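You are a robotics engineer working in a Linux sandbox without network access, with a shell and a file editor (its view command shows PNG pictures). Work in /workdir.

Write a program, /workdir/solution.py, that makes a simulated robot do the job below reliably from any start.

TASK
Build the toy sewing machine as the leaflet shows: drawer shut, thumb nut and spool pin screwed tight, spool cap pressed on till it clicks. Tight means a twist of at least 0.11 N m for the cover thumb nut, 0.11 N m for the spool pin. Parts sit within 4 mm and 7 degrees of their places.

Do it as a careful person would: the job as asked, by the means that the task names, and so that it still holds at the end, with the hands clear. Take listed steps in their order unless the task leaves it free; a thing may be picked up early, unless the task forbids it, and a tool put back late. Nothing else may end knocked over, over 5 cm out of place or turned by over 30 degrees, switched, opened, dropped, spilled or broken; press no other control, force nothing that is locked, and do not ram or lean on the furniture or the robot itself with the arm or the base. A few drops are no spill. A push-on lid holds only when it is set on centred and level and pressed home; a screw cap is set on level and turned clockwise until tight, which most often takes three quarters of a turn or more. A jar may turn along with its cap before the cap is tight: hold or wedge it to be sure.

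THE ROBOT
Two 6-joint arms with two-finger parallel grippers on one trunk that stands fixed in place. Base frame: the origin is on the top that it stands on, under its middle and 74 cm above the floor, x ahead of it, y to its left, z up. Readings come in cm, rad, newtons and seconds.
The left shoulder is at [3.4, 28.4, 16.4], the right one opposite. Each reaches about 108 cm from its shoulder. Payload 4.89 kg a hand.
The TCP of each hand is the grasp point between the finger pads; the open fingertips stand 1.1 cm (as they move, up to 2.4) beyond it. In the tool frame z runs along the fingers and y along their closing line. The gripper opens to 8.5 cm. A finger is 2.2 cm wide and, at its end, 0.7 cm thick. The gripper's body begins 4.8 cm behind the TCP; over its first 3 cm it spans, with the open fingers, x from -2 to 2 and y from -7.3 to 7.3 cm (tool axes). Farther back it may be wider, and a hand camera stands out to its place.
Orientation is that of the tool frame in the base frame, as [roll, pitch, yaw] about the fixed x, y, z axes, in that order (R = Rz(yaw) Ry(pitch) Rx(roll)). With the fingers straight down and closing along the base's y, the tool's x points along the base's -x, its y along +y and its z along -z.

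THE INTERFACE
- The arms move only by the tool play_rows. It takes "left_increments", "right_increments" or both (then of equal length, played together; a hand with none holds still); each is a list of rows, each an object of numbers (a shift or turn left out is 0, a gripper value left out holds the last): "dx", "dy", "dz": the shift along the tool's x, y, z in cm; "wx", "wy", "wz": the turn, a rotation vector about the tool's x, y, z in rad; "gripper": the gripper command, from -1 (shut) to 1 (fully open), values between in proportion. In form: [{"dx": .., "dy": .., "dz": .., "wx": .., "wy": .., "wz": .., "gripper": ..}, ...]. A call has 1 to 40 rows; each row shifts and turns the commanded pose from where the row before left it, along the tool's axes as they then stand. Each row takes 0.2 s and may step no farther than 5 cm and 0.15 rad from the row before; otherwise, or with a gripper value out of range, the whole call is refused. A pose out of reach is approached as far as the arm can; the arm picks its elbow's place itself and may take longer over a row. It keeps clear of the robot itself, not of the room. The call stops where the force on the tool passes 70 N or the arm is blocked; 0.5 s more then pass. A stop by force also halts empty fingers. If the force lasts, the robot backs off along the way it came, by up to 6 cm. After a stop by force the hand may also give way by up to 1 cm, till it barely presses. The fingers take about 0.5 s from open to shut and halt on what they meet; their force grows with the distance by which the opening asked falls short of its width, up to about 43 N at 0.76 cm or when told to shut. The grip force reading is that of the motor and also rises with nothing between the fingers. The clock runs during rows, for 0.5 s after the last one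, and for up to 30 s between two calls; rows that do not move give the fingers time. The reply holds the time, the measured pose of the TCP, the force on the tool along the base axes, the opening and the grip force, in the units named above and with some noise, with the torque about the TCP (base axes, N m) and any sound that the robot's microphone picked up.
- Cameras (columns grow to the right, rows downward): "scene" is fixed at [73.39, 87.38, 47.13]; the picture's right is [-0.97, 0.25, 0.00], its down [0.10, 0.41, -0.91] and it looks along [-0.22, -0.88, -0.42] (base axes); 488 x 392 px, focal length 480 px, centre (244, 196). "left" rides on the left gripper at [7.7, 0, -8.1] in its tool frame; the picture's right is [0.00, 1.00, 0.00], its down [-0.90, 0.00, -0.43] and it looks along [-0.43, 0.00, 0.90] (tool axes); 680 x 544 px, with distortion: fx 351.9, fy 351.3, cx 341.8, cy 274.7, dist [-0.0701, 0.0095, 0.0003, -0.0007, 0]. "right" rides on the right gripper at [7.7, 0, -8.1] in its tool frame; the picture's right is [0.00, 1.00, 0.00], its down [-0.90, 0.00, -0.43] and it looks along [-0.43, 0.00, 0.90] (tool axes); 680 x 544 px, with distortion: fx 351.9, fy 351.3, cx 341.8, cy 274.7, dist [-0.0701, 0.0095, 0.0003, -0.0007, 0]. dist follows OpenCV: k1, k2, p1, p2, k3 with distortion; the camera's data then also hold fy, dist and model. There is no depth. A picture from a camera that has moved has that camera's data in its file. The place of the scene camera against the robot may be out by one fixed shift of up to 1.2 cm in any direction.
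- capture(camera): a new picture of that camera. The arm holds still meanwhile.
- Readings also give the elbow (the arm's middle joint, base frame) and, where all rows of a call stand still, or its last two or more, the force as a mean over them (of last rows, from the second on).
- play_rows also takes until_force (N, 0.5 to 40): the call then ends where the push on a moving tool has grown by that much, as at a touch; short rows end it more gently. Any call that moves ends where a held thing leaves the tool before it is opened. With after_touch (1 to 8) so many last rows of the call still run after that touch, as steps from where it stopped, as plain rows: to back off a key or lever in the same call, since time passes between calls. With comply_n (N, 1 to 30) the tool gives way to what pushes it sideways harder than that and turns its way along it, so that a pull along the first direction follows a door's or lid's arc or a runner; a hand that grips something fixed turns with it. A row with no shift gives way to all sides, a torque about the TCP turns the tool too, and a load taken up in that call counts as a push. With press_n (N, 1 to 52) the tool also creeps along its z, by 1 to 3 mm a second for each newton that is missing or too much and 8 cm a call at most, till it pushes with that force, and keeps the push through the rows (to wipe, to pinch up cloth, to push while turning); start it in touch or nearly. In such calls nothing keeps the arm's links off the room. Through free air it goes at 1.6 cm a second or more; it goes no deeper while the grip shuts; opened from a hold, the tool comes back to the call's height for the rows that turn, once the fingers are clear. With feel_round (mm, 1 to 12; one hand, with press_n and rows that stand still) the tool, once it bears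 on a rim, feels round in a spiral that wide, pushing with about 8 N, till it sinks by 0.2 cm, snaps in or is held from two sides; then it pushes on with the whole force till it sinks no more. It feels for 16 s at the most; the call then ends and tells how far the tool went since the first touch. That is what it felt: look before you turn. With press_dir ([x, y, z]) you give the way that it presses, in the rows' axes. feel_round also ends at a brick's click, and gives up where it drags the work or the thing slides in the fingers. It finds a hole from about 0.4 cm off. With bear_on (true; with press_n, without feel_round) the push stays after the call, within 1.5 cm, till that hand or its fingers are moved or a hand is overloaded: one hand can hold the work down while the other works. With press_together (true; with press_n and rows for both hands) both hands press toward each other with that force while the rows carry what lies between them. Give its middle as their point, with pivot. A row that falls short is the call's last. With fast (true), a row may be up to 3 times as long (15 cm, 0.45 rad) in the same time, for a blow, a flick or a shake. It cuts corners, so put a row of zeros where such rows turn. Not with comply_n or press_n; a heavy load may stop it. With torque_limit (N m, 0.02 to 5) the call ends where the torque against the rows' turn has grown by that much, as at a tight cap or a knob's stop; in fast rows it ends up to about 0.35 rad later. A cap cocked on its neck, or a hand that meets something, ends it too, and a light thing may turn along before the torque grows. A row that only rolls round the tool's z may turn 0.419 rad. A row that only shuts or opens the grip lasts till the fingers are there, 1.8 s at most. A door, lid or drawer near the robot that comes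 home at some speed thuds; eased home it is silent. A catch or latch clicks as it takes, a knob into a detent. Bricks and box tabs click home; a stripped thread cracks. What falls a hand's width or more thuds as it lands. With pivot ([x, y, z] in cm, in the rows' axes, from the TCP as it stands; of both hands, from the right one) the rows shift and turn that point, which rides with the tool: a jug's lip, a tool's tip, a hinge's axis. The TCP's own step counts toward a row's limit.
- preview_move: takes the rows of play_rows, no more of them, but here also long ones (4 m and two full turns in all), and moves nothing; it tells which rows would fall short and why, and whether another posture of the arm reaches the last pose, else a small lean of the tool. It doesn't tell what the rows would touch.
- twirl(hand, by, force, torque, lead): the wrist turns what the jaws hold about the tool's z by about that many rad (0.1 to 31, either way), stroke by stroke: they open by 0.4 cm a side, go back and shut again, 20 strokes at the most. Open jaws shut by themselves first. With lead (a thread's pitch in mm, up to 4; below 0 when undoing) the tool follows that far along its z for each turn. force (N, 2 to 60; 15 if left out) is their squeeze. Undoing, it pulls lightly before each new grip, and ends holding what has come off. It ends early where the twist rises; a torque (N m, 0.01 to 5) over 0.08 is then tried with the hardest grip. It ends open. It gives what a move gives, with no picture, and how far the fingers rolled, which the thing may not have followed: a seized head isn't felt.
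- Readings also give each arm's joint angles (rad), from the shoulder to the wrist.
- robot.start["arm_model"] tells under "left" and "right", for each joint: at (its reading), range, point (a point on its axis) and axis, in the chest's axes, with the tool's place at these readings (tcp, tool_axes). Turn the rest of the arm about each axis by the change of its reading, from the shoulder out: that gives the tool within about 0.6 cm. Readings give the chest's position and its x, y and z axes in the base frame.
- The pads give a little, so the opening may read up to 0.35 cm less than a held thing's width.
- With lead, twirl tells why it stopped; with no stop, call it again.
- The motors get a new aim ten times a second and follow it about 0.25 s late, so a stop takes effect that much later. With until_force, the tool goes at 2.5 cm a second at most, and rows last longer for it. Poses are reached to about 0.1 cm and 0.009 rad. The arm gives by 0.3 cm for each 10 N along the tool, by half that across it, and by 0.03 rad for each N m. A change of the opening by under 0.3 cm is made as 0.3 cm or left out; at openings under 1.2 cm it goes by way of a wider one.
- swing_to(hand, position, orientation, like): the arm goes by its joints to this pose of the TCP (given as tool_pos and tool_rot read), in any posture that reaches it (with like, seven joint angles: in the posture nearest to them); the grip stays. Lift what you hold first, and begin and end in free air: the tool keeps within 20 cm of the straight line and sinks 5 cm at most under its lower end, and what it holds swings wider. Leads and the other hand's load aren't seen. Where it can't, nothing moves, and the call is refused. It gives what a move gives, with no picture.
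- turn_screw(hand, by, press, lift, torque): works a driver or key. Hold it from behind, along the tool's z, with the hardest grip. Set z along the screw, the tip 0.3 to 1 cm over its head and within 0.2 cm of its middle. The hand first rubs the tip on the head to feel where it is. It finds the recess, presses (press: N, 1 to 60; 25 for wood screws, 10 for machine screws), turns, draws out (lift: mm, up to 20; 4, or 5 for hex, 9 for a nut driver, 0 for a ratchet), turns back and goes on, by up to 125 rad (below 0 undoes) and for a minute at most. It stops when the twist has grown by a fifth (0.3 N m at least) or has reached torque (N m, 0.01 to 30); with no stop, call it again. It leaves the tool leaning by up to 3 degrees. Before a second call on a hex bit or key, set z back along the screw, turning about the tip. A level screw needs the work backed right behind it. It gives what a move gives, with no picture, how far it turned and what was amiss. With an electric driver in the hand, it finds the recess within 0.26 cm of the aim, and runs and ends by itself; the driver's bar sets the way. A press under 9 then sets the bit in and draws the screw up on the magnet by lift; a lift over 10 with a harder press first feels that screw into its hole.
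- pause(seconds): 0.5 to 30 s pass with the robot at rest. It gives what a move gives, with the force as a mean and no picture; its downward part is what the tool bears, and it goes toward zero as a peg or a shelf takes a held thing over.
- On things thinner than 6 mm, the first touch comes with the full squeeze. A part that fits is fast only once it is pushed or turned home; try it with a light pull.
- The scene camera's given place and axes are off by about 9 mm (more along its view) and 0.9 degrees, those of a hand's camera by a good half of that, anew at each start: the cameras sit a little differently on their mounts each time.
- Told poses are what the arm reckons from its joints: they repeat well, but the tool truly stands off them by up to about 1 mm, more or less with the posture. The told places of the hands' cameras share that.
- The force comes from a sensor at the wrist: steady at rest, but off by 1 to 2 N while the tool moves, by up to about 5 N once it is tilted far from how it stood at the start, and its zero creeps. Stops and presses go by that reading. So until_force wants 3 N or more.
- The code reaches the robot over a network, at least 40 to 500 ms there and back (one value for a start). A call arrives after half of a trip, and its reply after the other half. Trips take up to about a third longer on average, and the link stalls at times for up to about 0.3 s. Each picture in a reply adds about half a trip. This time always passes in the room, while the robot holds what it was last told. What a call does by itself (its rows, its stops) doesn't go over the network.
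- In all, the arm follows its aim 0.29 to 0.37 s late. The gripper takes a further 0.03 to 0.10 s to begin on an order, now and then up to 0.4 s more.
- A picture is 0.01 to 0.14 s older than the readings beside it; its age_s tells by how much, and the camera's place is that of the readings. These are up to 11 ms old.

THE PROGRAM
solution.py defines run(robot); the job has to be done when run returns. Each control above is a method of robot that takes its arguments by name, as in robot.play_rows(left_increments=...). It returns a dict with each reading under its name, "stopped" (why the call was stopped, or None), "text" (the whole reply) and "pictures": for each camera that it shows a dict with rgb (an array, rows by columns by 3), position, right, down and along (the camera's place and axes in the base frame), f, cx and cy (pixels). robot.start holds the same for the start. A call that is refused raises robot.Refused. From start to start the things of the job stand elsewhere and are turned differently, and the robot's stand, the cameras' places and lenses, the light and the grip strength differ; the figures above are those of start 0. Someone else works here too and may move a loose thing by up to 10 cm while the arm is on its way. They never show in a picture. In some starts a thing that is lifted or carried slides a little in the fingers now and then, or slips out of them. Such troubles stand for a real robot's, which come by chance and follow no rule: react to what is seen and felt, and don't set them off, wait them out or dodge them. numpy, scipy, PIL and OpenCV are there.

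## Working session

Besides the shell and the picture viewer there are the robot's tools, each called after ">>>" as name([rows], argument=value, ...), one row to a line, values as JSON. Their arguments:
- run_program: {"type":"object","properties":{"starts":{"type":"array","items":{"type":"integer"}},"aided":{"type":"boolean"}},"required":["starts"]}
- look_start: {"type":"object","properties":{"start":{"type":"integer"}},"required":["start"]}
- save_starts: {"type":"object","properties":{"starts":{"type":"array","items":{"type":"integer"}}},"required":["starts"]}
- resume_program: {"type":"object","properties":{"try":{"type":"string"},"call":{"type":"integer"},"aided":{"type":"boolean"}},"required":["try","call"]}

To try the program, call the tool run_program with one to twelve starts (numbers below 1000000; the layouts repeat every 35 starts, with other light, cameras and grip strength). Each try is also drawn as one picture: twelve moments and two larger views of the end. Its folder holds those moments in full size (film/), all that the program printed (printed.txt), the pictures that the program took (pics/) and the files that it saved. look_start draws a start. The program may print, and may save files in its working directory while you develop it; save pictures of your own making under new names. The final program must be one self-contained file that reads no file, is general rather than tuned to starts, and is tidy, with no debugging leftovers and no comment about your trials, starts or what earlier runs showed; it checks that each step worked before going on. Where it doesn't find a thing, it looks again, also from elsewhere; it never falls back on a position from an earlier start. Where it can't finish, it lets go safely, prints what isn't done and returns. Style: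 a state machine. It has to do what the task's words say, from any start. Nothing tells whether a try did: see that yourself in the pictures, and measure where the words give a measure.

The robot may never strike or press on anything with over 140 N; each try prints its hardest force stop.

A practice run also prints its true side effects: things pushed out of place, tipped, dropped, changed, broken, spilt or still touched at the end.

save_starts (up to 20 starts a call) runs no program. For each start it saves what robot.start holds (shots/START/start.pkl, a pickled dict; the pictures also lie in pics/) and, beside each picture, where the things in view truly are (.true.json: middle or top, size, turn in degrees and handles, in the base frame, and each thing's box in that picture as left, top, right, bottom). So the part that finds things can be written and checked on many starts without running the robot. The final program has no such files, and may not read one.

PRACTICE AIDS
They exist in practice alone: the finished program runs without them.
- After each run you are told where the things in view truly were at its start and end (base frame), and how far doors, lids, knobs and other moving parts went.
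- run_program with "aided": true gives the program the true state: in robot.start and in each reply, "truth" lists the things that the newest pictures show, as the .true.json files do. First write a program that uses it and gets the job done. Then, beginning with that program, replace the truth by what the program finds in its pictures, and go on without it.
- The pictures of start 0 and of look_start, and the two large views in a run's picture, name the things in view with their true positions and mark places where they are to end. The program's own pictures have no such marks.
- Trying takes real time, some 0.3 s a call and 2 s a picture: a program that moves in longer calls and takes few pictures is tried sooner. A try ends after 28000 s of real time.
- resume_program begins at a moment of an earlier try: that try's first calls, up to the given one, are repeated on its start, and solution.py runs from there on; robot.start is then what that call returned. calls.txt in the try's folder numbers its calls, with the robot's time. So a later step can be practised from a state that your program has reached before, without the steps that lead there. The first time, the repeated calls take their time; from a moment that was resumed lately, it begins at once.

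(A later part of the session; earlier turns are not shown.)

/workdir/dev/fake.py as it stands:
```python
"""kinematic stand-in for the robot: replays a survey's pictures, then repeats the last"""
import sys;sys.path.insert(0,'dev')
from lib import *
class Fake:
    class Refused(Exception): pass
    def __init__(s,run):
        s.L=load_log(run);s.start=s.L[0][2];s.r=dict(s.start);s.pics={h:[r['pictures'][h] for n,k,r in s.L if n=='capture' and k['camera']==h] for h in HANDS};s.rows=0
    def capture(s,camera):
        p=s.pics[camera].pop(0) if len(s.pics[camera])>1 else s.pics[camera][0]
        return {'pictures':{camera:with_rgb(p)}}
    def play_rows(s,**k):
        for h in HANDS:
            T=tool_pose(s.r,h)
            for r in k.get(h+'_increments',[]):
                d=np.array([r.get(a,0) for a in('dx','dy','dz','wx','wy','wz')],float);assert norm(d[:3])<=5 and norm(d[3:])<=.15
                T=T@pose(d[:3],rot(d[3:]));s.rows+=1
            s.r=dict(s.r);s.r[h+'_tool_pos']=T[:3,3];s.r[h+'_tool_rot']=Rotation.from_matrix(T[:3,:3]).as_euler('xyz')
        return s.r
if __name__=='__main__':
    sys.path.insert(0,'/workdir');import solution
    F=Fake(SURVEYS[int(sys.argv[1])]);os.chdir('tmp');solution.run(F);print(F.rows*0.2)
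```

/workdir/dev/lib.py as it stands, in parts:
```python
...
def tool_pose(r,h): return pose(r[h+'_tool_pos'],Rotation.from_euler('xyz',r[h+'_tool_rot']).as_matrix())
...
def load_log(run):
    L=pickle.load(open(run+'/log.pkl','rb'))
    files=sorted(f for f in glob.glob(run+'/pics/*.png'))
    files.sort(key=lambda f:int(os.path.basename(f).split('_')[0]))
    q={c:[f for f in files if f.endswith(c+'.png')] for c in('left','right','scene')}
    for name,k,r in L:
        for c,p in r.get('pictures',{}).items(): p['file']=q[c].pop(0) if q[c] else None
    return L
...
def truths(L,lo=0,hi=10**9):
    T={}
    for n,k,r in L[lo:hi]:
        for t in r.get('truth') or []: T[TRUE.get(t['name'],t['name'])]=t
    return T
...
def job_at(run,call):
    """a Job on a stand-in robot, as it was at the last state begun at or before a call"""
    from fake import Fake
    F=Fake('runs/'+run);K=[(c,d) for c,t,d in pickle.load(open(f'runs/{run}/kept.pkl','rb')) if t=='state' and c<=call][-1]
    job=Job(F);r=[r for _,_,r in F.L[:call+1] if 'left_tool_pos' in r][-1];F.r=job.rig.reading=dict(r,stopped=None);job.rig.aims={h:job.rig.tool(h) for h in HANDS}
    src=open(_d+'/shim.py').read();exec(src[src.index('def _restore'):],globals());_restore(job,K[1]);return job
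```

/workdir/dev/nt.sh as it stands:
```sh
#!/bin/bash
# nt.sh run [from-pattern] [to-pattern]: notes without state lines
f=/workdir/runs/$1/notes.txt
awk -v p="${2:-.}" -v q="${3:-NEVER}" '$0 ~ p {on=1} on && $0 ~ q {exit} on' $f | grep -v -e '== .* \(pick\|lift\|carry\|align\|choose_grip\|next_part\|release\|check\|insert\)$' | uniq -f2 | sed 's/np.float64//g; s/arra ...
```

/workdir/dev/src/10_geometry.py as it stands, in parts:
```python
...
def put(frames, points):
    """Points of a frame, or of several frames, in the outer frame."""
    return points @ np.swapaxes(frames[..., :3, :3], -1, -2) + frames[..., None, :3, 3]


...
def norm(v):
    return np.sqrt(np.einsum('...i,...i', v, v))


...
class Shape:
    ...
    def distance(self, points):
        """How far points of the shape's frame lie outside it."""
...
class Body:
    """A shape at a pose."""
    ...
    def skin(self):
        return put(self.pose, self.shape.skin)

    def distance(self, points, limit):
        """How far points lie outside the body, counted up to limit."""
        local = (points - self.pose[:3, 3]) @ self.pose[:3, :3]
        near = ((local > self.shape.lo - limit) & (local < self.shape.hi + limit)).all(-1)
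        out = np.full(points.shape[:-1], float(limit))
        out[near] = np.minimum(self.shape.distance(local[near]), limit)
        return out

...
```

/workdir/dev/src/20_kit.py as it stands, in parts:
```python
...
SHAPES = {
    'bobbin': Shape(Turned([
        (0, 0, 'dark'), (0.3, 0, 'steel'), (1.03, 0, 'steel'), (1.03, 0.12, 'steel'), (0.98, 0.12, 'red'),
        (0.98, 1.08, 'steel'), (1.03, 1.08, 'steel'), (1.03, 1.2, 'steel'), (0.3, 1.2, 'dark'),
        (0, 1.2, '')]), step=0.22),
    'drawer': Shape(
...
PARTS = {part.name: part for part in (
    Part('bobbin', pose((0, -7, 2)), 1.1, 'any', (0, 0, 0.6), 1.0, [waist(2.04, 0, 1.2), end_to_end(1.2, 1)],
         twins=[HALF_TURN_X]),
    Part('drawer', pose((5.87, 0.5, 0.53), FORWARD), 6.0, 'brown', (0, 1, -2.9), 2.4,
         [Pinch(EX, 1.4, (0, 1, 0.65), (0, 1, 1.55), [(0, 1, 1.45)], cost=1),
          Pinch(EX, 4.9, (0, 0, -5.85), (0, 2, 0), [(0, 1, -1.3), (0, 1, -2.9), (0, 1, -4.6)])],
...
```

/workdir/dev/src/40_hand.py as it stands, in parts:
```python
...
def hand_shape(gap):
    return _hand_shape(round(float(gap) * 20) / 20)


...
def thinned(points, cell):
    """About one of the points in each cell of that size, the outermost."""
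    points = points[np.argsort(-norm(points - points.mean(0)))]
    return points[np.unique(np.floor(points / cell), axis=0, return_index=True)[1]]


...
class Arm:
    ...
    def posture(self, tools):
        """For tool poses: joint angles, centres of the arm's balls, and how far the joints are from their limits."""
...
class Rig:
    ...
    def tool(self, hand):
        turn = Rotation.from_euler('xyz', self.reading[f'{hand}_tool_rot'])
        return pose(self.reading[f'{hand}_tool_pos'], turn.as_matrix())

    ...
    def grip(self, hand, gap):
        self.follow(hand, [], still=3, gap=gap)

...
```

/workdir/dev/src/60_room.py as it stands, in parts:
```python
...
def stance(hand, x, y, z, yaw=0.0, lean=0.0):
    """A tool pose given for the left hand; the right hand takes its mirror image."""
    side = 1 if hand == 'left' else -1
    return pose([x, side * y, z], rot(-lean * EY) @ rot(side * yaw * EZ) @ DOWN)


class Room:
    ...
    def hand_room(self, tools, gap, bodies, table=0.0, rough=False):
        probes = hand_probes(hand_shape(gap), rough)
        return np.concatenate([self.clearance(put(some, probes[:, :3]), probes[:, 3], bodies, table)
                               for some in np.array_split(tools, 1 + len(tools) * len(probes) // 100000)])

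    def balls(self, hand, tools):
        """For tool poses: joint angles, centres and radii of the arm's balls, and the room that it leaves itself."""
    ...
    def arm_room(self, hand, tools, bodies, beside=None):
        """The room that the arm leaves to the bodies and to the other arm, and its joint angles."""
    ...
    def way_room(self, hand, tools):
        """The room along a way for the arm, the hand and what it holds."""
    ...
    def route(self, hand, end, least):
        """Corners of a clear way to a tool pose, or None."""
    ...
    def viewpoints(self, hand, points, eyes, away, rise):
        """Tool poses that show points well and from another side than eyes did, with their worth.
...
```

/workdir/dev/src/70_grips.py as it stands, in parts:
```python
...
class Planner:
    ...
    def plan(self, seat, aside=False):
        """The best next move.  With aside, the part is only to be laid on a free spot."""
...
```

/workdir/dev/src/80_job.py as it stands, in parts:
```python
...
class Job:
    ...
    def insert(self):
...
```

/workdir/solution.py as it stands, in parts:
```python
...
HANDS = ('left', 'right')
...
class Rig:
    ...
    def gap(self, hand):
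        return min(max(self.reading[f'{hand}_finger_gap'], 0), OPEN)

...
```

```bash
cd /workdir && dev/nt.sh 021_start19 2>&1 | grep -v 'no way' | cut -c1-220 | head -50; cat > tmp/t30.py <<'E'
import sys;sys.path.insert(0,'dev')
from t_plan import *
job=job_at('021_start19',96);room=job.room;rig=job.rig
for h in HANDS:
    t=rig.tool(h);print(h,t[:3,3],t[:3,2],t[:3,0],rig.gap(h),room.way_room(h,t[None]).ravel(),rig.arms[h].posture(t[None])[0], room.balls(h,t[None])[3])
    t0=time.time();print('park',room.route(h,stance(h,*room.PARKED),0.1) is not None,time.time()-t0)
body=job.body;print(body.centre)
pts=thinned(body.skin,0.3)
for h in HANDS:
    for w,_,t in room.viewpoints(h,pts,[],(11.6,19.6),(0.55,1.2)):
        print(h,w,t[:3,3],t[:3,2],room.way_room(h,t[None]).ravel(),room.route(h,t,0.1) is not None)
E
python3 tmp/t30.py
```

```text
[0] == survey
[32] missing set()
[49] mounts [ .24 .24 .63 -.00 .00 .00] [-.21 .00 -.35 . .00 -.01] [45.51 10.08 1.00]
[49] == bobbin centre_leaflet
[53] leaflet .42 2 [-.97 .36 -.01 ] [23.67 10.08 13.27]
[57] pushed leaflet left [-.43 -. -.90] [23.14 32.25 16.00] [ .00 -10.52 -. ] [-.53 -1.81 .06]
[62] leaflet .35 2 [ .68 -.24 .00] [22.74 .12 13.28 ]
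[62] == bobbin locate
[70] located .38 .06 .08 [61.55 33.94 1.04] tilt 1.45
[70] neighbour pincushion 1 .39
[70] neighbour pillar 1 .47
[70] neighbour knob 1 .31
[70] neighbour nut 2 .53
[70] neighbour cap 1 .50
[70] plan left True 1.95 1.20 2.04 4.04 [-.53 .84 -.02 .01 -.02 -1. ] [-.21 .97 . -. . -1. ]
[73] before pick [.62] [91.] 4.01
[73] neighbour knob 1 .45
[73] neighbour nut 1 .45
[76] gripped 2.07 [ .13 .21 -.45] 29.60
[86] machine .40 [-.01 .10 . ]
[86] held [.46 .46 .48] 3
[86] aligned: in tool [ .02 .02 -.04 .01 .04 -. ]
[87] advance 1.80 [1.76 .05 .00] [.58 .48 .15]
[88] advance 1.40 [1.34 .04 .00] [ .46 .65 -.19]
[89] advance .50 [.41 .00 .00] [.54 .21 .16]
[90] advance 0 [.05 .01 .00] [.55 .45 2.29]
[96] machine .56 [ .00 -.11 -.00]
[96] check [.57 .57 .57] .01 .03 .00
[96] == cap locate
[96] TROUBLE no view of it
[96] == cap recover
[96] == cap locate
[96] TROUBLE no view of it
[96] == cap recover
[96] == cap locate
[96] TROUBLE no view of it
[96] == cap recover
[96] == cap locate
[96] TROUBLE no view of it
[96] == cap recover
[96] == cap locate
[96] TROUBLE no view of it
[96] == cap recover
left [45.74 -8.62  8.72] [-0.109  0.114 -0.987] [ 0.951  0.3   -0.071] 2.89 [0.336 2.   ] [[ 0.702  0.553  1.507  1.902  1.587 -2.138]] [2.699]
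park False 0.5581152439117432
right [57.34 10.39 18.72] [-0.284  0.147 -0.947] [0.292 0.954 0.061] 8.5 [0.336 2.   ] [[0.521 0.666 1.069 1.553 1.298 2.353]] [7.668]
park False 0.4926872253417969
[58.932 10.692  1.754]
left 1.6730143403436535 [55.795  5.879  8.671] [-0.363  0.021 -0.931] [-8.225  2.   ] False
left 1.6709460593163354 [57.094  8.546  8.357] [-0.183 -0.102 -0.978] [-7.168  2.   ] False
left 1.66147620878021 [56.726  0.952  8.547] [-0.078 -0.123 -0.989] [-7.084  2.   ] False
left 1.6582418093569444 [57.164  8.221  7.235] [-0.185 -0.392 -0.901] [-7.643  2.   ] False
right 1.6996580104473724 [62.193  9.126  8.065] [-0.009 -0.182 -0.983] [-7.599  2.   ] False
right 1.6818305090909054 [64.985  8.848  7.944] [ 0.129 -0.011 -0.992] [-7.35  2.  ] False
right 1.681372210373233 [55.936  6.22   9.427] [-0.146 -0.456 -0.878] [-5.609  2.   ] False
right 1.680733543850483 [59.28   4.791  9.207] [ 0.159 -0.407 -0.9  ] [-8.019  2.   ] False
```

```bash
cd /workdir && dev/nt.sh 021_start12 2>&1 | grep -v 'no way' | cut -c1-230 | head -120
```

```text
[0] == survey
[32] missing {'pincushion'}
[49] mounts [ .09 .73 .06 .00 -.00 .00] [ .09 .06 -.16 -.00 -.00 .00] [45.48 .01 1.00]
[49] == bobbin centre_leaflet
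[53] leaflet .44 2 [-.91 .22 -.01 ] [22.31 -5.61 13.27]
[56] pushed leaflet right [-.43 . -.9 ] [ 22.42 -27.13 17.72] [ .00 5.32 -. ] [.38 .53 1.55]
[61] leaflet .53 2 [.65 .62 .01] [21.46 .06 13.28]
[61] == bobbin locate
[67] located .30 .13 .04 [33.93 24.47 1.05] tilt 89.51
[67] neighbour pillar 2 .58
[67] neighbour needle bar 1 .42
[67] plan left False 9.06 1.37 2.04 4.04 [ 1. .00 -.00 -.01 .25 -.96] [-. -1. . . . -1.]
[71] before pick [.59] [105.] 3.99
[71] neighbour nut 1 .58
[74] gripped 2.01 [-1.07 .47 1.72] 32.20
[81] held [.42 .40 .40] 2
[81] aligned: in tool [ .06 .03 .07 . .00 -.01]
[81] == bobbin set_down
[83] >> {'until_force': 5} r7 TOUCH F [.3, .5, .3] gap 2.01
[85] == bobbin locate
[91] located .38 .23 .05 [55.74 18.46 2.04] tilt 87.18
[91] neighbour pillar 1 .41
[91] neighbour cap 1 .52
[91] plan left False 7.05 1.46 2.04 4.04 [ .02 .97 -.21 -.00 -.21 -.97] [-.49 -.28 .81 -.70 -.40 -.57]
[94] before pick [.63] [100.] 3.99
[94] neighbour cap 1 .55
[97] gripped 2.09 [ .01 -.44 .31] 32.60
[103] held [.58 .59 .58] 2
[103] aligned: in tool [-.01 .06 .05 -.00 -.05 -.00]
[103] == bobbin set_down
[107] == bobbin locate
[114] located .51 .36 .34 [56.30 19.08 2.26] tilt 179.52
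[114] neighbour thimble 1 .50
[114] neighbour pillar 1 .40
[114] neighbour knob 1 .44
[114] neighbour cap 2 .67
[114] plan left True 1.96 1.20 2.04 4.04 [-.94 -.33 -.00 .00 .00 -1. ] [-.35 -.93 . -. -. -1. ]
[118] before pick [.69] [90.] 3.99
[118] neighbour cap 1 .65
[119] >> {'until_force': 8} r6 TOUCH F [-.3, .0, .2] gap 3.99
[119] TROUBLE the fingers met something
[119] == bobbin recover
[121] == bobbin locate
[127] located .52 .06 .02 [56.34 19.08 2.22] tilt 178.54
[127] neighbour knob 1 .36
[127] neighbour cap 2 .51
[127] plan left True 2.01 1.20 2.04 4.04 [-.85 .52 -.02 .01 -.02 -1. ] [-.35 -.93 . -. -. -1. ]
[129] before pick [.64] [90.] 3.99
[130] >> {'until_force': 8} r5 TOUCH F [.2, .1, .3] gap 3.99
[130] TROUBLE the fingers met something
[130] == bobbin recover
[132] == bobbin locate
[138] located .48 .03 .02 [56.36 19.06 .99] tilt .24
[138] neighbour thimble 1 .39
[138] neighbour cap 2 .66
[138] plan left True 2.00 1.20 2.04 4.04 [-.41 -.91 .00 -.00 .00 -1. ] [-.35 -.93 . -. -. -1. ]
[140] before pick [.73] [90.] 3.99
[140] neighbour cap 1 .62
[143] gripped 2.09 [ .46 .48 -.04] 33.00
[151] machine .51 [-.00 -.02 . ]
[151] held [.46 .47 .47] 3
[151] aligned: in tool [ .01 .07 -.01 .01 . -. ]
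[152] advance 1.80 [1.79 .10 .00] [.08 .08 .34]
[153] advance 1.40 [1.43 .02 .00] [.22 .28 .34]
[154] advance .50 [.59 .02 .00] [.24 .02 1. ]
[155] advance 0 [.03 .02 .00] [-.47 .06 1.79]
[161] machine .54 [.04 .00 .00]
[161] check [.53 .53 .54 ] .03 .01 .00
[161] == drawer locate
[167] located .44 .09 3.14 [ 55.63 -40.95 2.34] tilt 99.13
[167] neighbour plate 1 .68
[167] neighbour cover 1 .53
[167] plan right False 7.23 .60 4.90 6.90 [-.50 -.64 .57 -.49 -.33 -.80] [-. -.70 -.70 . .70 -.70]
[170] before pick [.63] [98.] 6.92
[173] gripped 4.86 [-.15 1.46 1.5 ] 33.00
[179] held [.43 .44 .44] 2
[179] aligned: in tool [ .03 .01 -.00 .00 .00 -.00]
[179] == drawer set_down
[183] == drawer locate
[190] located .46 .04 3.13 [ 59.92 -32.98 2.66] tilt 179.65
[190] neighbour plate 2 .69
[190] neighbour shaft 2 .55
[190] neighbour cover 2 .64
[190] neighbour spool 1 .52
[190] plan right False 4.84 .66 4.90 6.90 [ .00 .70 .71 .00 .71 -.70] [-. -.70 -.70 . .70 -.70]
[193] before pick [.56] [143.] 6.88
[193] neighbour plate 1 .73
[193] neighbour shaft 1 .54
[193] neighbour cover 1 .71
[196] gripped 4.86 [ .72 -.33 .83] 32.70
[202] held [.45 .45 .45] 2
[202] aligned: in tool [ .04 -.02 .02 .01 .00 .00]
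[202] == drawer set_down
[206] == drawer locate
[213] located .36 .05 .01 [ 59.87 -31.83 1.05] tilt 89.60
[213] neighbour plate 1 .73
[213] neighbour shaft 1 .50
[213] plan right True 1.04 .54 4.90 6.90 [-.00 1. .00 -.00 .00 -1. ] [ 1. -.00 -. -. -. -1. ]
[216] before pick [.67] [177.] 6.88
[219] gripped 4.86 [-.04 .73 .8 ] 32.80
[221] >> {} r5 the held thing left the tool F [.1, .4, .8] gap .00
[221] TROUBLE the right hand fell short: r5 the held thing left the tool
[221] == drawer recover
[223] == drawer locate
[229] located .02 .42 .14 [ 59.58 -30.59 8.94 ] tilt 97.31
[229] == drawer search
[237] find_near drawer [([ 59.82, -33.98, 2.02])]
[237] == drawer locate
[243] located .38 .06 .01 [ 59.82 -31.91 .99] tilt 89.72
[243] neighbour plate 1 .65
[243] neighbour shaft 1 .43
[243] plan right True 1.56 .54 4.90 6.90 [ . -1. -.00 .01 .00 -1. ] [-1. .00 . -. -. -1. ]
[246] before pick [.58] [168.] 6.88
[246] neighbour plate 1 .68
[249] gripped 4.86 [-.2 .58 2.61] 32.70
[257] machine .52 [.00 .00 .00]
[257] held [.44 .45 .46] 3
[257] aligned: in tool [-.05 -.01 -.01 -.00 .00 .00]
[257] == drawer steady
[261] steadied [[-4.92 9.38 5.96]] [-2.83 2.24 18.22]
```

```bash
cd /workdir && cat > tmp/t31.py <<'E'
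import sys;sys.path.insert(0,'dev')
from t_plan import *
L=load_log('runs/021_start12')
for i in (117,118,119,120,128,129,130,139,140,141,142,143):
    n,k,r=L[i];print(i,n,{a:(len(b) if 'incr' in a else b) for a,b in k.items()},r.get('left_tool_pos'),r.get('left_tool_rot'),r.get('left_wrist_force'),r.get('stopped'))
T=truths(L,100,130);print(T['bobbin'])
job=job_at('021_start12',118);room=job.room;rig=job.rig
t=tool_pose(L[119][2],'left')
for n,b in job.bodies.items():
    d=room.hand_room(t[None],4.0,[b],-9)[0];a=room.arm_room('left',t[None],[b])[0][0]
    if min(d,a)<2: print(n,d,a,b.centre,T.get(n,{}).get('centre'))
print([(n,t['centre']) for n,t in T.items()])
print(L[119][2]['text'][:900])
E
python3 tmp/t31.py
```

```text
117 play_rows {'left_increments': 14} [56.28, 19.05, 6.84] [-3.138, 0.005, -2.808] [-0.2, -0.1, -0.3] None
118 capture {'camera': 'left'} None None None None
119 play_rows {'left_increments': 9, 'until_force': 8} [56.34, 19.04, 5.73] [-3.138, 0.003, -2.806] [-0.3, 0.0, 0.2] stopped in row 6 (left hand): the force on the tool changed by as much as was asked; the commanded pose now lies on the row's line, as far along as the tool got
120 play_rows {'left_increments': 3} [56.34, 19.04, 5.75] [-3.138, 0.005, -2.806] [-0.3, 0.0, 0.5] None
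128 play_rows {'left_increments': 8} [56.23, 19.14, 6.77] [-3.132, 0.021, 2.586] [0.2, -0.1, 0.2] None
129 capture {'camera': 'left'} None None None None
130 play_rows {'left_increments': 9, 'until_force': 8} [56.27, 19.2, 6.04] [-3.13, 0.019, 2.586] [0.2, 0.1, 0.3] stopped in row 5 (left hand): the force on the tool changed by as much as was asked; the commanded pose now lies on the row's line, as far along as the tool got
139 play_rows {'left_increments': 32} [56.38, 19.04, 6.77] [3.141, 0.002, -1.993] [-0.2, -0.1, 0.2] None
140 capture {'camera': 'left'} None None None None
141 play_rows {'left_increments': 9, 'until_force': 8} [56.39, 19.04, 4.25] [3.14, 0.002, -1.993] [0.9, 0.0, 0.7] None
142 play_rows {'left_increments': 5, 'until_force': 8} [56.38, 19.06, 3.68] [3.14, 0.002, -1.993] [0.3, 0.4, 0.3] None
143 play_rows {'left_increments': 3} [56.38, 19.06, 3.68] [3.14, 0.002, -1.993] [0.3, 0.3, 0.0] None
{'name': 'toy bobbin', 'centre': [56.3, 19.1, 1.6], 'size': [2.1, 2.0, 1.2], 'yaw': 84.0, 'tilt': 0, 'foot_top_z': [1.0, 2.2]}
bobbin 1.4928122758865356 2.0 [56.309 19.09   1.666] [56.3, 19.1, 1.6]
[('drawer', [57.1, -39.3, 1.7]), ('bobbin', [56.3, 19.1, 1.6]), ('plate', [59.5, -20.0, 2.2]), ('thimble', [66.6, -2.4, 0.9]), ('pincushion', [54.7, 15.8, 2.5]), ('pillar', [50.2, 29.2, 4.9]), ('knob', [57.4, 31.5, 4.0]), ('arm', [38.0, -29.5, 4.6]), ('shaft', [52.0, -24.9, 4.1]), ('cover', [45.5, -28.0, 1.7]), ('needle bar', [39.0, 27.4, 6.0]), ('presser bar', [39.0, 32.6, 6.7]), ('spool', [56.6, -12.6, 3.2]), ('nut', [42.8, 34.2, 1.7]), ('pin', [63.3, 36.1, 2.2]), ('cap', [59.5, 7.1, 1.7])]
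time: 332.1
left_tool_pos: [56.34, 19.04, 5.73]
left_tool_rot: [-3.138, 0.003, -2.806]
left_wrist_force: [-0.3, 0.0, 0.2]
left_moment: [0.0, -0.05, 0.02]
left_finger_gap: 3.99
left_grasp_force: 0.1
left_joint angles: [0.183, 0.351, 0.0, 1.96, 2.316, 1.569, 0.517]
left_elbow: [20.18, 38.68, 56.29]
right_tool_pos: [39.9, -30.96, 51.98]
right_tool_rot: [-3.138, 0.002, 3.141]
right_wrist_force: [0.0, 0.4, 0.5]
right_moment: [-0.06, 0.0, 0.01]
right_finger_gap: 0.0
right_grasp_force: 25.1
right_joint angles: [-0.068, -0.271, 0.0, 1.34, 1.072, 1.574, -0.068]
right_elbow: [-5.31, -40.5, 57.41]
left joints allow a turn about the tool's z of: [3.491, -2.443]
chest position: [-0.0, -0.0, 16.39]
chest axes: [[1.0, 0.0, 0.0], [0.0, 1.0, 0.0], [0.0, 0.0, 1.0]]
stopped in row 6 (left hand): the force on the tool changed by as much as was asked; the commanded pose now lies on the row's line, as far alo
```

```bash
cd /workdir && cat > tmp/t32.py <<'E'
import sys;sys.path.insert(0,'dev')
from t_plan import *
for s in (0,1,12,13,19):
    L=load_log(f'runs/021_start{s}');last={}
    for i,(n,k,r) in enumerate(L):
        for t in r.get('truth') or []:
            nm=TRUE.get(t['name'],t['name']);c=np.array(t.get('centre',t.get('top',[0,0,0])))
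            if nm in last and i<70 and norm(c-last[nm])>1: print(s,i,nm,last[nm],c)
            last[nm]=c
    K=[(c,d) for c,t,d in pickle.load(open(f'runs/021_start{s}/kept.pkl','rb')) if t=='state'][1][1]
    T=truths(L,0,49)
    for n in PARTS:
        if n not in K['poses']: print(s,n,'missing',T.get(n))
        elif n in T:
            e=norm(Body(SHAPES[n],K['poses'][n]).centre-T[n]['centre'])
            if e>0.5: print(s,n,'err',e,Body(SHAPES[n],K['poses'][n]).centre,T[n])
E
python3 tmp/t32.py; grep -h neighbour runs/021_*/notes.txt | awk '{print $NF}' | sort -n | head -20 | tr '\n' ' '; grep -h neighbour runs/021_*/notes.txt | wc -l; ls shots pics | head -50
```

```text
12 pincushion missing {'name': 'toy pincushion', 'centre': [54.7, 15.8, 2.5], 'size': [3.3, 3.3, 3.0], 'yaw': -26.0, 'tilt': 0, 'foot_top_z': [1.0, 4.0]}
13 69 bobbin [47.2 38.7  1.2] [51.7 44.3  0.6]
0.204 0.207 0.217 0.250 0.274 0.277 0.288 0.291 0.302 0.310 0.311 0.321 0.321 0.322 0.333 0.335 0.337 0.338 0.342 0.347 153
pics:

shots:
0
1
10
11
12
13
14
15
16
17
18
19
2
20
21
22
23
3
4
5
6
7
8
9
```

```bash
cd /workdir && dev/nt.sh 021_start12 'drawer steady' 2>&1 | grep -v -e 'no way' -e neighbour | cut -c1-200 | head -90
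```

```text
[257] == drawer steady
[261] steadied [[-4.92 9.38 5.96]] [-2.83 2.24 18.22]
[262] advance 6.70 [6.68 .06 .00] [-.09 .4 .74]
[263] advance 6.30 [6.31 .08 .00] [-.1 .68 .53]
[264] >> {'until_force': 5} r8 TOUCH F [-.6, .4, .7] gap 4.86
[264] advance 5.40 [5.97 .10 .00] [-.6 .4 .7]
[265] >> {'press_n': 5, 'feel_round': 2.5} went: [-.16, -.22, .04] F [4.9, -2.5, 6.7] gap 4.86
[265] felt [1.96 .18 .01] [ 2.71 -.19 1.51]
[268] == drawer push
[272] pushed 1.96 2.19 [ 2.8 -.72 -.26]
[280] machine .59 [-.33 -.16 -.02]
[280] check [.40 .37 .37] .02 .03 .00
[280] == plate locate
[286] located .58 .01 .01 [ 59.47 -19.99 1.73] tilt .74
[286] plan right True 1.45 .68 4.80 6.80 [ .00 .96 .26 -.01 .26 -.96] [-.02 -.96 .25 -.00 -.25 -.96]
[289] before pick [.89] [94.] 6.80
[292] gripped 4.79 [.1 .28 1.52] 32.70
[300] machine .56 [ .05 -.01 -.00]
[300] held [.51 .51 .51] 3
[300] aligned: in tool [ .02 -.01 .00 -.01 -.00 .00]
[301] advance 1.50 [1.43 .00 .00] [-.54 .84 .17]
[302] advance 1.10 [1.01 .02 .00] [-.4 .96 .18]
[303] advance .20 [.21 .06 .00] [-.4 .78 .35]
[304] advance 0 [.06 .07 .00] [-.57 .81 .24]
[311] machine .60 [-.01 -. -.00]
[311] check [.66 .66 .66] .08 .01 .00
[311] == pincushion locate
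[311] == pincushion search
[344] == pincushion locate
[350] located .32 .05 .03 [54.65 15.76 1.03] tilt .48
[350] plan left True 1.45 .90 3.25 5.25 [-.64 .76 -.00 .00 -.00 -1. ] [-.42 .90 -. -. -. -1. ]
[353] before pick [.61] [91.] 5.32
[356] gripped 3.19 [ .36 -.35 .88] 32.40
[364] machine .59 [-.00 -.00 .00]
[364] held [.40 .40 .41] 3
[364] aligned: in tool [ .04 -.01 -.03 -.01 .03 -. ]
[365] advance 1.70 [1.78 .01 .00] [ .62 -.07 .18]
[366] advance 1.30 [1.30 .01 .00] [1.57 .21 .49]
[367] >> {'until_force': 5} r8 TOUCH F [.5, .3, .9] gap 3.19
[367] advance .40 [.89 .01 .00] [.5 .3 .9]
[368] >> {'press_n': 5, 'feel_round': 2.5} went: [.01, .0, -.79] / r3 it sank and bears again, or is held from two sides F [.1, -.8, .3] gap 3.19
[368] felt [.08 .02 .01 ] [-.65 .45 3.18]
[375] machine .54 [ .00 -.05 -. ]
[375] check [.40 .41 .43] .04 .02 .00
[375] == thimble locate
[381] located .39 .03 .01 [65.53 -2.36 .91] tilt 89.20
[381] plan right False 6.20 .71 1.88 3.88 [-.99 .05 -.01 .01 -.00 -1. ] [-.86 -.5 -. . . -1. ]
[385] before pick [.57] [89.] 3.91
[388] gripped 1.94 [-.24 1.18 1.56] 32.70
[394] held [.51 .52 .50] 2
[394] aligned: in tool [ .00 -.00 -.05 -. .00 -.00]
[394] == thimble set_down
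[398] == thimble locate
[405] located .43 .10 .00 [58.96 -4.56 1.98] tilt 89.82
[405] plan left True 6.06 1.07 1.88 3.88 [ .84 .47 -.25 -.22 -.12 -.96] [-.12 -.22 .96 -.47 -.84 -.25]
[409] before pick [.59] [70.] 3.80
[412] gripped 1.94 [-.43 -1.26 .86] 32.10
[420] machine .55 [-.03 .05 .00]
[420] held [.54 .54 .52] 3
[420] aligned: in tool [ .11 .08 .05 -.00 .03 -.00]
[421] advance 2.20 [2.17 .07 .00] [ 1.51 -.45 -1.13]
[422] advance 1.80 [1.77 .02 .00] [ 1.81 -.75 -.95]
[423] advance .90 [.78 .02 .00] [ 1.49 .46 -.91]
[424] >> {'until_force': 5} r10 TOUCH F [1.7, -.7, -.9] gap 1.94
[424] advance 0 [.14 .01 .00] [ .74 -.19 4.09]
[431] machine .56 [ .05 .03 -.00]
[431] check [.53 .51 .53] .07 .04 .00
[431] == pillar locate
[437] located .53 .02 .00 [50.23 29.20 .99] tilt .15
[437] plan left True .96 .41 5.00 7.00 [ .84 .54 -.00 -.00 -.00 -1. ] [-1. .02 . -. -. -1. ]
[440] before pick [.68] [147.] 7.03
[443] gripped 5.02 [ .42 -.03 .69] 33.00
[451] machine .61 [-.05 -.05 .00]
[451] held [.54 .53 .54] 3
[451] aligned: in tool [-.04 -.00 -.05 .00 .00 .01]
[452] advance 12.90 [12.91 .05 .00] [-.3 .02 -.49]
[453] advance 12.50 [12.5 .03 .00] [-.37 .2 -1.15]
[454] advance 11.60 [11.64 .02 .00] [-.58 -.45 -1.09]
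[455] advance 1.10 [1.12 .06 .00] [ .34 -.5 -.73]
[456] >> {'until_force': 5} r9 TOUCH F [-.3, .2, .8] gap 5.02
[456] advance 0 [.46 .03 .00] [-.3 .2 .8]
[457] >> {'press_n': 5, 'feel_round': 2.5} went: [.0, .13, .0] / r3 it sank and bears again, or is held from two sides F [2.1, 2.0, .2] gap 5.02
[457] felt [.45 .16 .00] [-.76 -.1 4.07]
[457] TROUBLE it does not go into its seat
[457] == pillar recover
[457] == pillar withdraw
[460] plan left True .26 0 5.00 7.00 [-1. .01 -.00 .00 .00 -1. ] [-1. .01 -.00 .00 .00 -1. ]
[467] machine .54 [-.12 -.06 .00]
[467] held [.48 .49 .49] 3
[467] aligned: in tool [ .03 -.00 .04 -.00 -. -.01]
```

```bash
cd /workdir && dev/nt.sh 021_start0 'thimble locate' 'pillar locate' 2>&1 | grep -v -e 'no way' -e neighbour | cut -c1-200 | head -50; echo; dev/nt.sh 021_start13 'drawer locate' 'plate locate' | grep -v -e neighbour | cut -c1-200; dev/nt.sh 021_start13 'nut locate' | grep -v -e 'look: no way' | cut -c1-200 | head -30
```

```text
[250] == thimble locate
[256] located .40 .17 .02 [59.32 20.94 .98] tilt 87.67
[256] plan left False 5.53 1.24 1.88 3.88 [-.88 .07 .46 -.46 .03 -.88] [-. -.76 -.64 . .64 -.76]
[259] before pick [.65] [53.] 3.89
[262] gripped 1.93 [-.46 .63 -.72] 42.60
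[268] held [.16 .16 .16] 2
[268] TROUBLE it is not to be seen in the fingers
[268] == thimble recover
[268] == thimble withdraw
[269] plan left False 3.92 0 1.90 3.90 [ .00 -.76 -.64 . .64 -.76] [ .38 .66 -.64 -.32 -.55 -.76]
[275] held [.55 .55 .53] 2
[275] aligned: in tool [-.03 .00 .07 -.00 .00 .00]
[275] == thimble set_down
[279] == thimble locate
[286] located .54 .57 .35 [53.25 23.45 1.12] tilt .20
[286] plan left True 1.35 .72 1.88 3.88 [-.91 -.41 .00 -.00 -.00 -1. ] [-.97 -.24 . -. -. -1. ]
[289] before pick [.64] [73.] 3.92
[292] gripped 1.93 [-.09 -.12 .59] 42.50
[301] machine .57 [ .00 -.00 -. ]
[301] held [.29 .37 .35] 3
[301] aligned: in tool [ .12 .01 -.02 -.00 .03 . ]
[302] advance 2.20 [2.21 .02 . ] [-.48 .14 .69]
[303] advance 1.80 [1.90 .02 . ] [-.44 . .74]
[304] >> {'until_force': 5} r8 TOUCH F [.1, -.2, .8] gap 1.93
[304] advance .90 [1.41 .03 . ] [ .1 -.2 .8]
[305] >> {'press_n': 5, 'feel_round': 2.5} went: [-.08, .07, -1.23] / r3 it sank and bears again, or is held from two sides F [-.1, -.6, .6] gap 1.93
[305] felt [.15 .08 .00] [-1.5 .43 3.37]
[306] advance 0 [.15 .00 .00] [-.79 .02 3.15]
[313] machine .67 [ .07 -.01 .00]
[313] check [.42 .43 .45 ] .12 .04 .00

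[171] == drawer locate
[177] located .34 .08 .02 [ 54.33 -36.20 .97] tilt 90.12
[177] plan right True 1.08 .54 4.90 6.90 [-.99 -.11 -.00 .00 -.00 -1. ] [ 1. . -. -. . -1.]
[180] before pick [.43] [178.] 6.96
[183] gripped 4.88 [-.44 -.01 1.03] 36.10
[192] machine .49 [-.03 .00 -.00]
[192] held [.23 .38 .32] 3
[192] aligned: in tool [ .08 .00 .01 -.01 .11 -.00]
[192] TROUBLE it has slid in the fingers, or its seat has moved
[192] == drawer recover
[192] == drawer withdraw
[193] plan right True .18 0 4.90 6.90 [ 1. .00 .00 .00 -.00 -1. ] [ .99 -. -.11 -.11 .01 -.99]
[197] look: no way left
[200] machine .49 [-.00 .02 -.00]
[200] held [.39 .40 .40] 3
[200] aligned: in tool [-.02 -.04 -.02 .00 -.00 .00]
[200] == drawer steady
[204] steadied [[-2.85 -.33 6.01 ]] [-1.61 4.95 17.27]
[205] advance 6.70 [6.68 .03 .00] [.39 .08 .22]
[206] advance 6.30 [6.3 .04 .00] [ .22 .15 -.08]
[207] >> {'until_force': 5} r6 TOUCH F [1.3, .1, -.5] gap 4.88
[207] advance 5.40 [6.02 .02 .00] [ 1.3 .1 -.5]
[208] >> {'press_n': 5, 'feel_round': 2.5} went: [-.03, .63, -.29] F [4.2, 2.2, 2.7] gap 4.88
[208] felt [6.01 .74 .04] [4.55 .86 . ]
[208] TROUBLE it does not go into its seat
[208] == drawer recover
[209] == drawer withdraw
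[210] plan right True .18 0 4.90 6.90 [ .99 .00 -.10 -.10 .04 -.99] [ .99 .00 -.11 -.11 .00 -.99]
[214] look: no way left
[217] machine .47 [-.16 -.06 -.00]
[217] held [.43 .43 .43] 3
[217] aligned: in tool [ .01 -. .04 .02 -.01 .00]
[217] == drawer steady
[220] steadied [[-2.78 -.42 6.03]] [-1.73 5.37 16.91]
[221] advance 6.70 [6.75 .04 .00] [.56 .01 .28]
[222] advance 6.30 [6.29 .10 .00] [.03 .31 .35]
[223] >> {'until_force': 5} r6 TOUCH F [.3, .0, .7] gap 4.88
[223] advance 5.40 [5.99 .07 .00] [.3 . .7]
[224] >> {'press_n': 5, 'feel_round': 2.5} went: [-.07, -.22, -.04] / r3 it sank and bears again, or is held from two sides F [1.1, .3, .3] gap 4.88
[224] felt [2.08 .15 .02] [ 3.35 -.31 .51]
[227] == drawer push
[231] pushed 2.08 2.18 [ 3.72 -.05 -.05]
[237] machine .55 [-.08 -.15 -.00]
[237] check [.38 .39 .39] .02 .05 .00
[501] == nut locate
[502] >> {} right hand out of reach, approached as far as the arm can: row 4 (row 4: the arm would meet the other arm; short by 3.4 cm and .03 rad) F [.4, -.3, .3] gap 5.00
[503] >> {} left hand out of reach, approached as far as the arm can: row 1 (row 1: the arm would meet the other arm; short by 3.6 cm and .0 rad) F [-.6, -2.1, -.4] gap 3.59
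[510] located .49 .04 .04 [35.39 33.69 .98] tilt 1.03
[510] neighbour needle bar 1 .39
[510] neighbour presser bar 1 .38
[510] plan left True 3.79 .98 2.44 4.44 [-.97 .24 .00 -. .01 -1. ] [-.62 .78 .02 .00 .02 -1. ]
[514] before pick [.65] [78.] 4.40
[516] >> {'until_force': 8} r5 TOUCH F [-.2, -.5, .4] gap 4.40
[516] TROUBLE the fingers met something
[516] == nut recover
[518] == nut locate
[524] located .46 .05 .01 [35.40 33.68 1.03] tilt .45
[524] neighbour needle bar 1 .47
[524] neighbour presser bar 1 .27
[524] == nut make_room
[524] TROUBLE no way to move it
[524] == nut recover
[524] == nut locate
[530] located .53 .02 .00 [35.39 33.7 1.01] tilt .86
[530] neighbour needle bar 1 .45
[530] == nut make_room
[530] TROUBLE no way to move it
[530] == nut recover
[530] == nut locate
[536] located .51 .02 .00 [35.41 33.71 1.02] tilt .94
[536] neighbour needle bar 1 .48
[536] neighbour presser bar 1 .25
[536] == nut make_room
[536] TROUBLE no way to move it
```

```bash
cd /workdir && for r in runs/01[2-9]* runs/02*; do [ -f $r/notes.txt ] && grep -A2 -h 'advance 5.400' $r/notes.txt | grep -v '==' | cut -c1-260 | sed "s|^|$(basename $r) |"; done | sed 's/np.float64//g' | cut -c1-270; grep -h 'meet the other arm' runs/*/notes.txt | cut -c1-200
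```

```text
017_start11 [106 59s] advance 5.400 [5.446 0.037 0.008] [ 0.53 -0.19  0.36]
017_start11 [107 59s] advance 3.000 [3.047 0.061 0.004] [0.48 0.02 0.85]
017_start11 --
017_start11 [172 76s] advance 5.400 [5.965 0.04  0.002] [-0.8  1.7  0.5]
017_start11 [173 76s]   >> play_rows {'press_n': 5, 'press_dir': [-0.9999507513693658, 0.0003676468366621418, 0.009917644460289194], 'feel_round': 2.5} the right tool went since the first touch: [-3.95, -0.05, 0.06] F [2.9, 0.2, 0.2] gap 4.880
017_start11 [173 76s] felt [-1.9    0.198  0.054] [2.45 0.11 1.59]
017_start3 [108 56s] advance 5.400 [6.03  0.008 0.011] [ 0.7  0.3 -0.9]
017_start3 [109 56s]   >> play_rows {'press_n': 5, 'press_dir': [-0.9999868317296602, -0.0014150294570965925, -0.004932956406942465], 'feel_round': 2.5} the right tool went since the first touch: [-3.9, -0.01, 0.11] / stopped in row 3 (right hand): it sank and bears aga
017_start3 [109 56s] felt [2.14  0.135 0.017] [ 2.48 -0.22 -0.83]
017_start9 [142 64s] advance 5.400 [6.096 0.036 0.003] [ 1.4  0.  -1. ]
017_start9 [143 64s]   >> play_rows {'press_n': 5, 'press_dir': [-0.9890599955733023, 0.006600844349155399, -0.1473660544712229], 'feel_round': 2.5} the right tool went since the first touch: [-3.75, -0.18, 0.1] F [4.3, 0.8, -1.4] gap 4.880
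017_start9 [143 64s] felt [2.412 0.166 0.038] [ 3.73  0.29 -0.73]
021_start0 [173 76s] advance 5.400 [6.056 0.039 0.004] [ 1.3  0.1 -0.6]
021_start0 [174 76s]   >> play_rows {'press_n': 5, 'press_dir': [-0.9999849615318633, -0.002314124288763996, 0.004972075914101654], 'feel_round': 2.5} the right tool went since the first touch: [-3.87, -0.01, 0.08] / stopped in row 3 (right hand): it sank and bears agai
021_start0 [174 76s] felt [2.194 0.12  0.005] [ 2.47  0.03 -0.67]
021_start1 [120 55s] advance 5.400 [5.475 0.065 0.001] [-0.18 -0.33  0.07]
021_start1 [121 55s] advance 3.000 [2.995 0.06  0.001] [ 0.35 -0.74  0.61]
021_start12 [264 114s] advance 5.400 [5.97  0.108 0.005] [-0.6  0.4  0.7]
021_start12 [265 114s]   >> play_rows {'press_n': 5, 'press_dir': [0.9999724362994623, 0.0023149078841238004, -0.007054632719520546], 'feel_round': 2.5} the right tool went since the first touch: [-0.16, -0.22, 0.04] F [4.9, -2.5, 6.7] gap 4.860
021_start12 [265 114s] felt [1.964 0.188 0.018] [ 2.71 -0.19  1.51]
021_start13 [207 87s] advance 5.400 [6.023 0.028 0.006] [ 1.3  0.1 -0.5]
021_start13 [208 87s]   >> play_rows {'press_n': 5, 'press_dir': [-0.9943633923641488, -0.0072384589753679346, 0.1057782994650571], 'feel_round': 2.5} the right tool went since the first touch: [-0.03, 0.63, -0.29] F [4.2, 2.2, 2.7] gap 4.880
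021_start13 [208 87s] felt [6.011 0.748 0.044] [4.55 0.86 0.  ]
021_start13 --
021_start13 [223 94s] advance 5.400 [5.993 0.077 0.002] [0.3 0.  0.7]
021_start13 [224 94s]   >> play_rows {'press_n': 5, 'press_dir': [-0.9946777224553729, -0.0093722001164582, 0.10260794470197263], 'feel_round': 2.5} the right tool went since the first touch: [-0.07, -0.22, -0.04] / stopped in row 3 (right hand): it sank and bears again
021_start13 [224 94s] felt [2.088 0.152 0.022] [ 3.35 -0.31  0.51]
[502 159s]   >> play_rows {} right hand out of reach, approached as far as the arm can: row 4 (row 4: the arm would meet the other arm; short by 3.4 cm and 0.035 rad) F [0.4, -0.3, 0.3] gap 5.000
[503 160s]   >> play_rows {} left hand out of reach, approached as far as the arm can: row 1 (row 1: the arm would meet the other arm; short by 3.6 cm and 0.0 rad) F [-0.6, -2.1, -0.4] gap 3.590
```

```bash
cd /workdir && cat > tmp/t33.py <<'E'
import sys;sys.path.insert(0,'dev')
from t_plan import *
L=load_log('runs/021_start13')
job=job_at('021_start13',514);room=job.room;rig=job.rig
t=tool_pose(L[516][2],'left');print(t, job.plan.start@job.plan.grip.tool)
T=truths(L,480,520)
for n,b in job.bodies.items():
    d=room.hand_room(t[None],4.4,[b],-9)[0];a=room.arm_room('left',t[None],[b])[0][0]
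    sk=put(t,hand_shape(4.4).skin);dd=b.distance(sk,3)
    if min(d,a)<2: print(n,d,a,b.centre,T.get(n,{}).get('centre'),dd.min(),hand_shape(4.4).skin[dd.argmin()])
for i in (500,501,502,503,504):
    r=L[i][2]
    if 'left_tool_pos' in r:
        print(i,L[i][0],list(L[i][1]),r['left_tool_pos'],r['right_tool_pos']);rig.reading=r
        print(room.arm_room('right',rig.tool('right')[None],[])[0],r['left_elbow'],r['right_elbow'])
E
python3 tmp/t33.py
```

```text
[[-0.971  0.24   0.012 35.52 ]
 [ 0.24   0.971  0.018 33.6  ]
 [-0.007  0.021 -1.     3.94 ]
 [ 0.     0.     0.     1.   ]] [[-0.97   0.244 -0.    35.394]
 [ 0.244  0.97   0.018 33.647]
 [ 0.005  0.017 -1.     3.679]
 [ 0.     0.     0.     1.   ]]
mat 0.6668941974639893 1.9624688736050122 [48.968  0.024  0.498] None 0.6668941974639893 [ 0.    -2.95   2.214]
base 2.0 1.9624688736050122 [44.811 -0.208  8.787] None 3.0 [-1.1   -2.95  -1.536]
holders 1.392730712890625 1.9624688736050122 [48.819  2.124  3.098] None 1.3672099113464355 [-1.1    2.2    0.071]
leaflet 2.0 1.9624688736050122 [21.648 -0.46  13.283] None 3.0 [-1.1   -2.95  -1.536]
clutter 2.0 1.9624688736050122 [ 34.921 -51.961   4.   ] None 3.0 [-1.1   -2.95  -1.536]
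cover 2.0 1.9624688736050122 [44.815  2.272 14.653] [44.8, 2.2, 14.6] 3.0 [-1.1   -2.95  -1.536]
arm 2.0 1.9624688736050122 [44.703 -0.329 12.827] [44.7, -0.3, 12.8] 3.0 [-1.1   -2.95  -1.536]
plate 2.0 1.9624688736050122 [44.546 -7.28   4.814] [44.6, -7.3, 4.9] 3.0 [-1.1   -2.95  -1.536]
pillar 2.0 1.9624688736050122 [44.968  6.755  8.294] [45.0, 6.8, 8.3] 3.0 [-1.1   -2.95  -1.536]
shaft 2.0 1.9624688736050122 [45.699  3.918 13.248] [45.7, 3.9, 13.2] 3.0 [-1.1   -2.95  -1.536]
needle bar 1.7876737594604493 1.9624688736050122 [39.014 27.444  6.038] [39.0, 27.4, 6.0] 2.487673759460449 [-2.  -3.8 -6.2]
drawer 2.0 1.9624688736050122 [48.599  0.176  2.555] [48.6, 0.2, 2.6] 3.0 [-1.1   -2.95  -1.536]
spool 2.0 1.9624688736050122 [67.152  7.351  1.452] [67.2, 7.3, 1.5] 3.0 [-1.1   -2.95  -1.536]
thimble 2.0 1.9624688736050122 [49.069  0.247  5.535] [49.1, 0.2, 5.5] 3.0 [-1.1   -2.95  -1.536]
presser bar 0.08498941659927373 1.9624688736050122 [39.013 32.619  6.732] [39.0, 32.6, 6.7] -0.3917540907859802 [-3.483  0.271 -7.8  ]
pin 2.0 1.9624688736050122 [60.021 15.644  2.27 ] [60.0, 15.7, 2.3] 3.0 [-1.1   -2.95  -1.536]
nut 0.9097708702087403 1.9624688736050122 [35.394 33.683  1.686] [35.4, 33.7, 1.7] 0.9791125059127808 [0.    2.2   1.678]
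cap 2.0 1.9624688736050122 [56.962 10.02   1.731] [57.0, 10.0, 1.7] 3.0 [-1.1   -2.95  -1.536]
knob 2.0 1.9624688736050122 [47.114  6.751  8.165] [47.1, 6.8, 8.2] 3.0 [-1.1   -2.95  -1.536]
pincushion 2.0 1.9624688736050122 [40.731  0.385  5.967] [40.8, 0.4, 5.9] 3.0 [-1.1   -2.95  -1.536]
bobbin 2.0 1.9624688736050122 [44.682 -7.214  3.631] [44.7, -7.2, 3.6] 3.0 [-1.1   -2.95  -1.536]
500 play_rows ['right_increments'] [60.32, 13.12, 19.55] [38.68, 1.87, 21.28]
[2.] [32.29, 37.9, 49.59] [9.7, -37.5, 58.52]
502 play_rows ['right_increments'] [60.32, 13.1, 19.55] [36.37, 11.9, 14.74]
[2.] [32.29, 37.9, 49.59] [14.5, -30.4, 56.37]
503 play_rows ['left_increments'] [60.32, 13.1, 19.55] [36.39, 11.88, 14.77]
[2.] [32.29, 37.9, 49.59] [14.5, -30.4, 56.37]
504 play_rows ['left_increments'] [39.9, 30.98, 51.95] [36.38, 11.88, 14.77]
[2.] [-5.4, 40.48, 57.3] [14.5, -30.4, 56.37]
```

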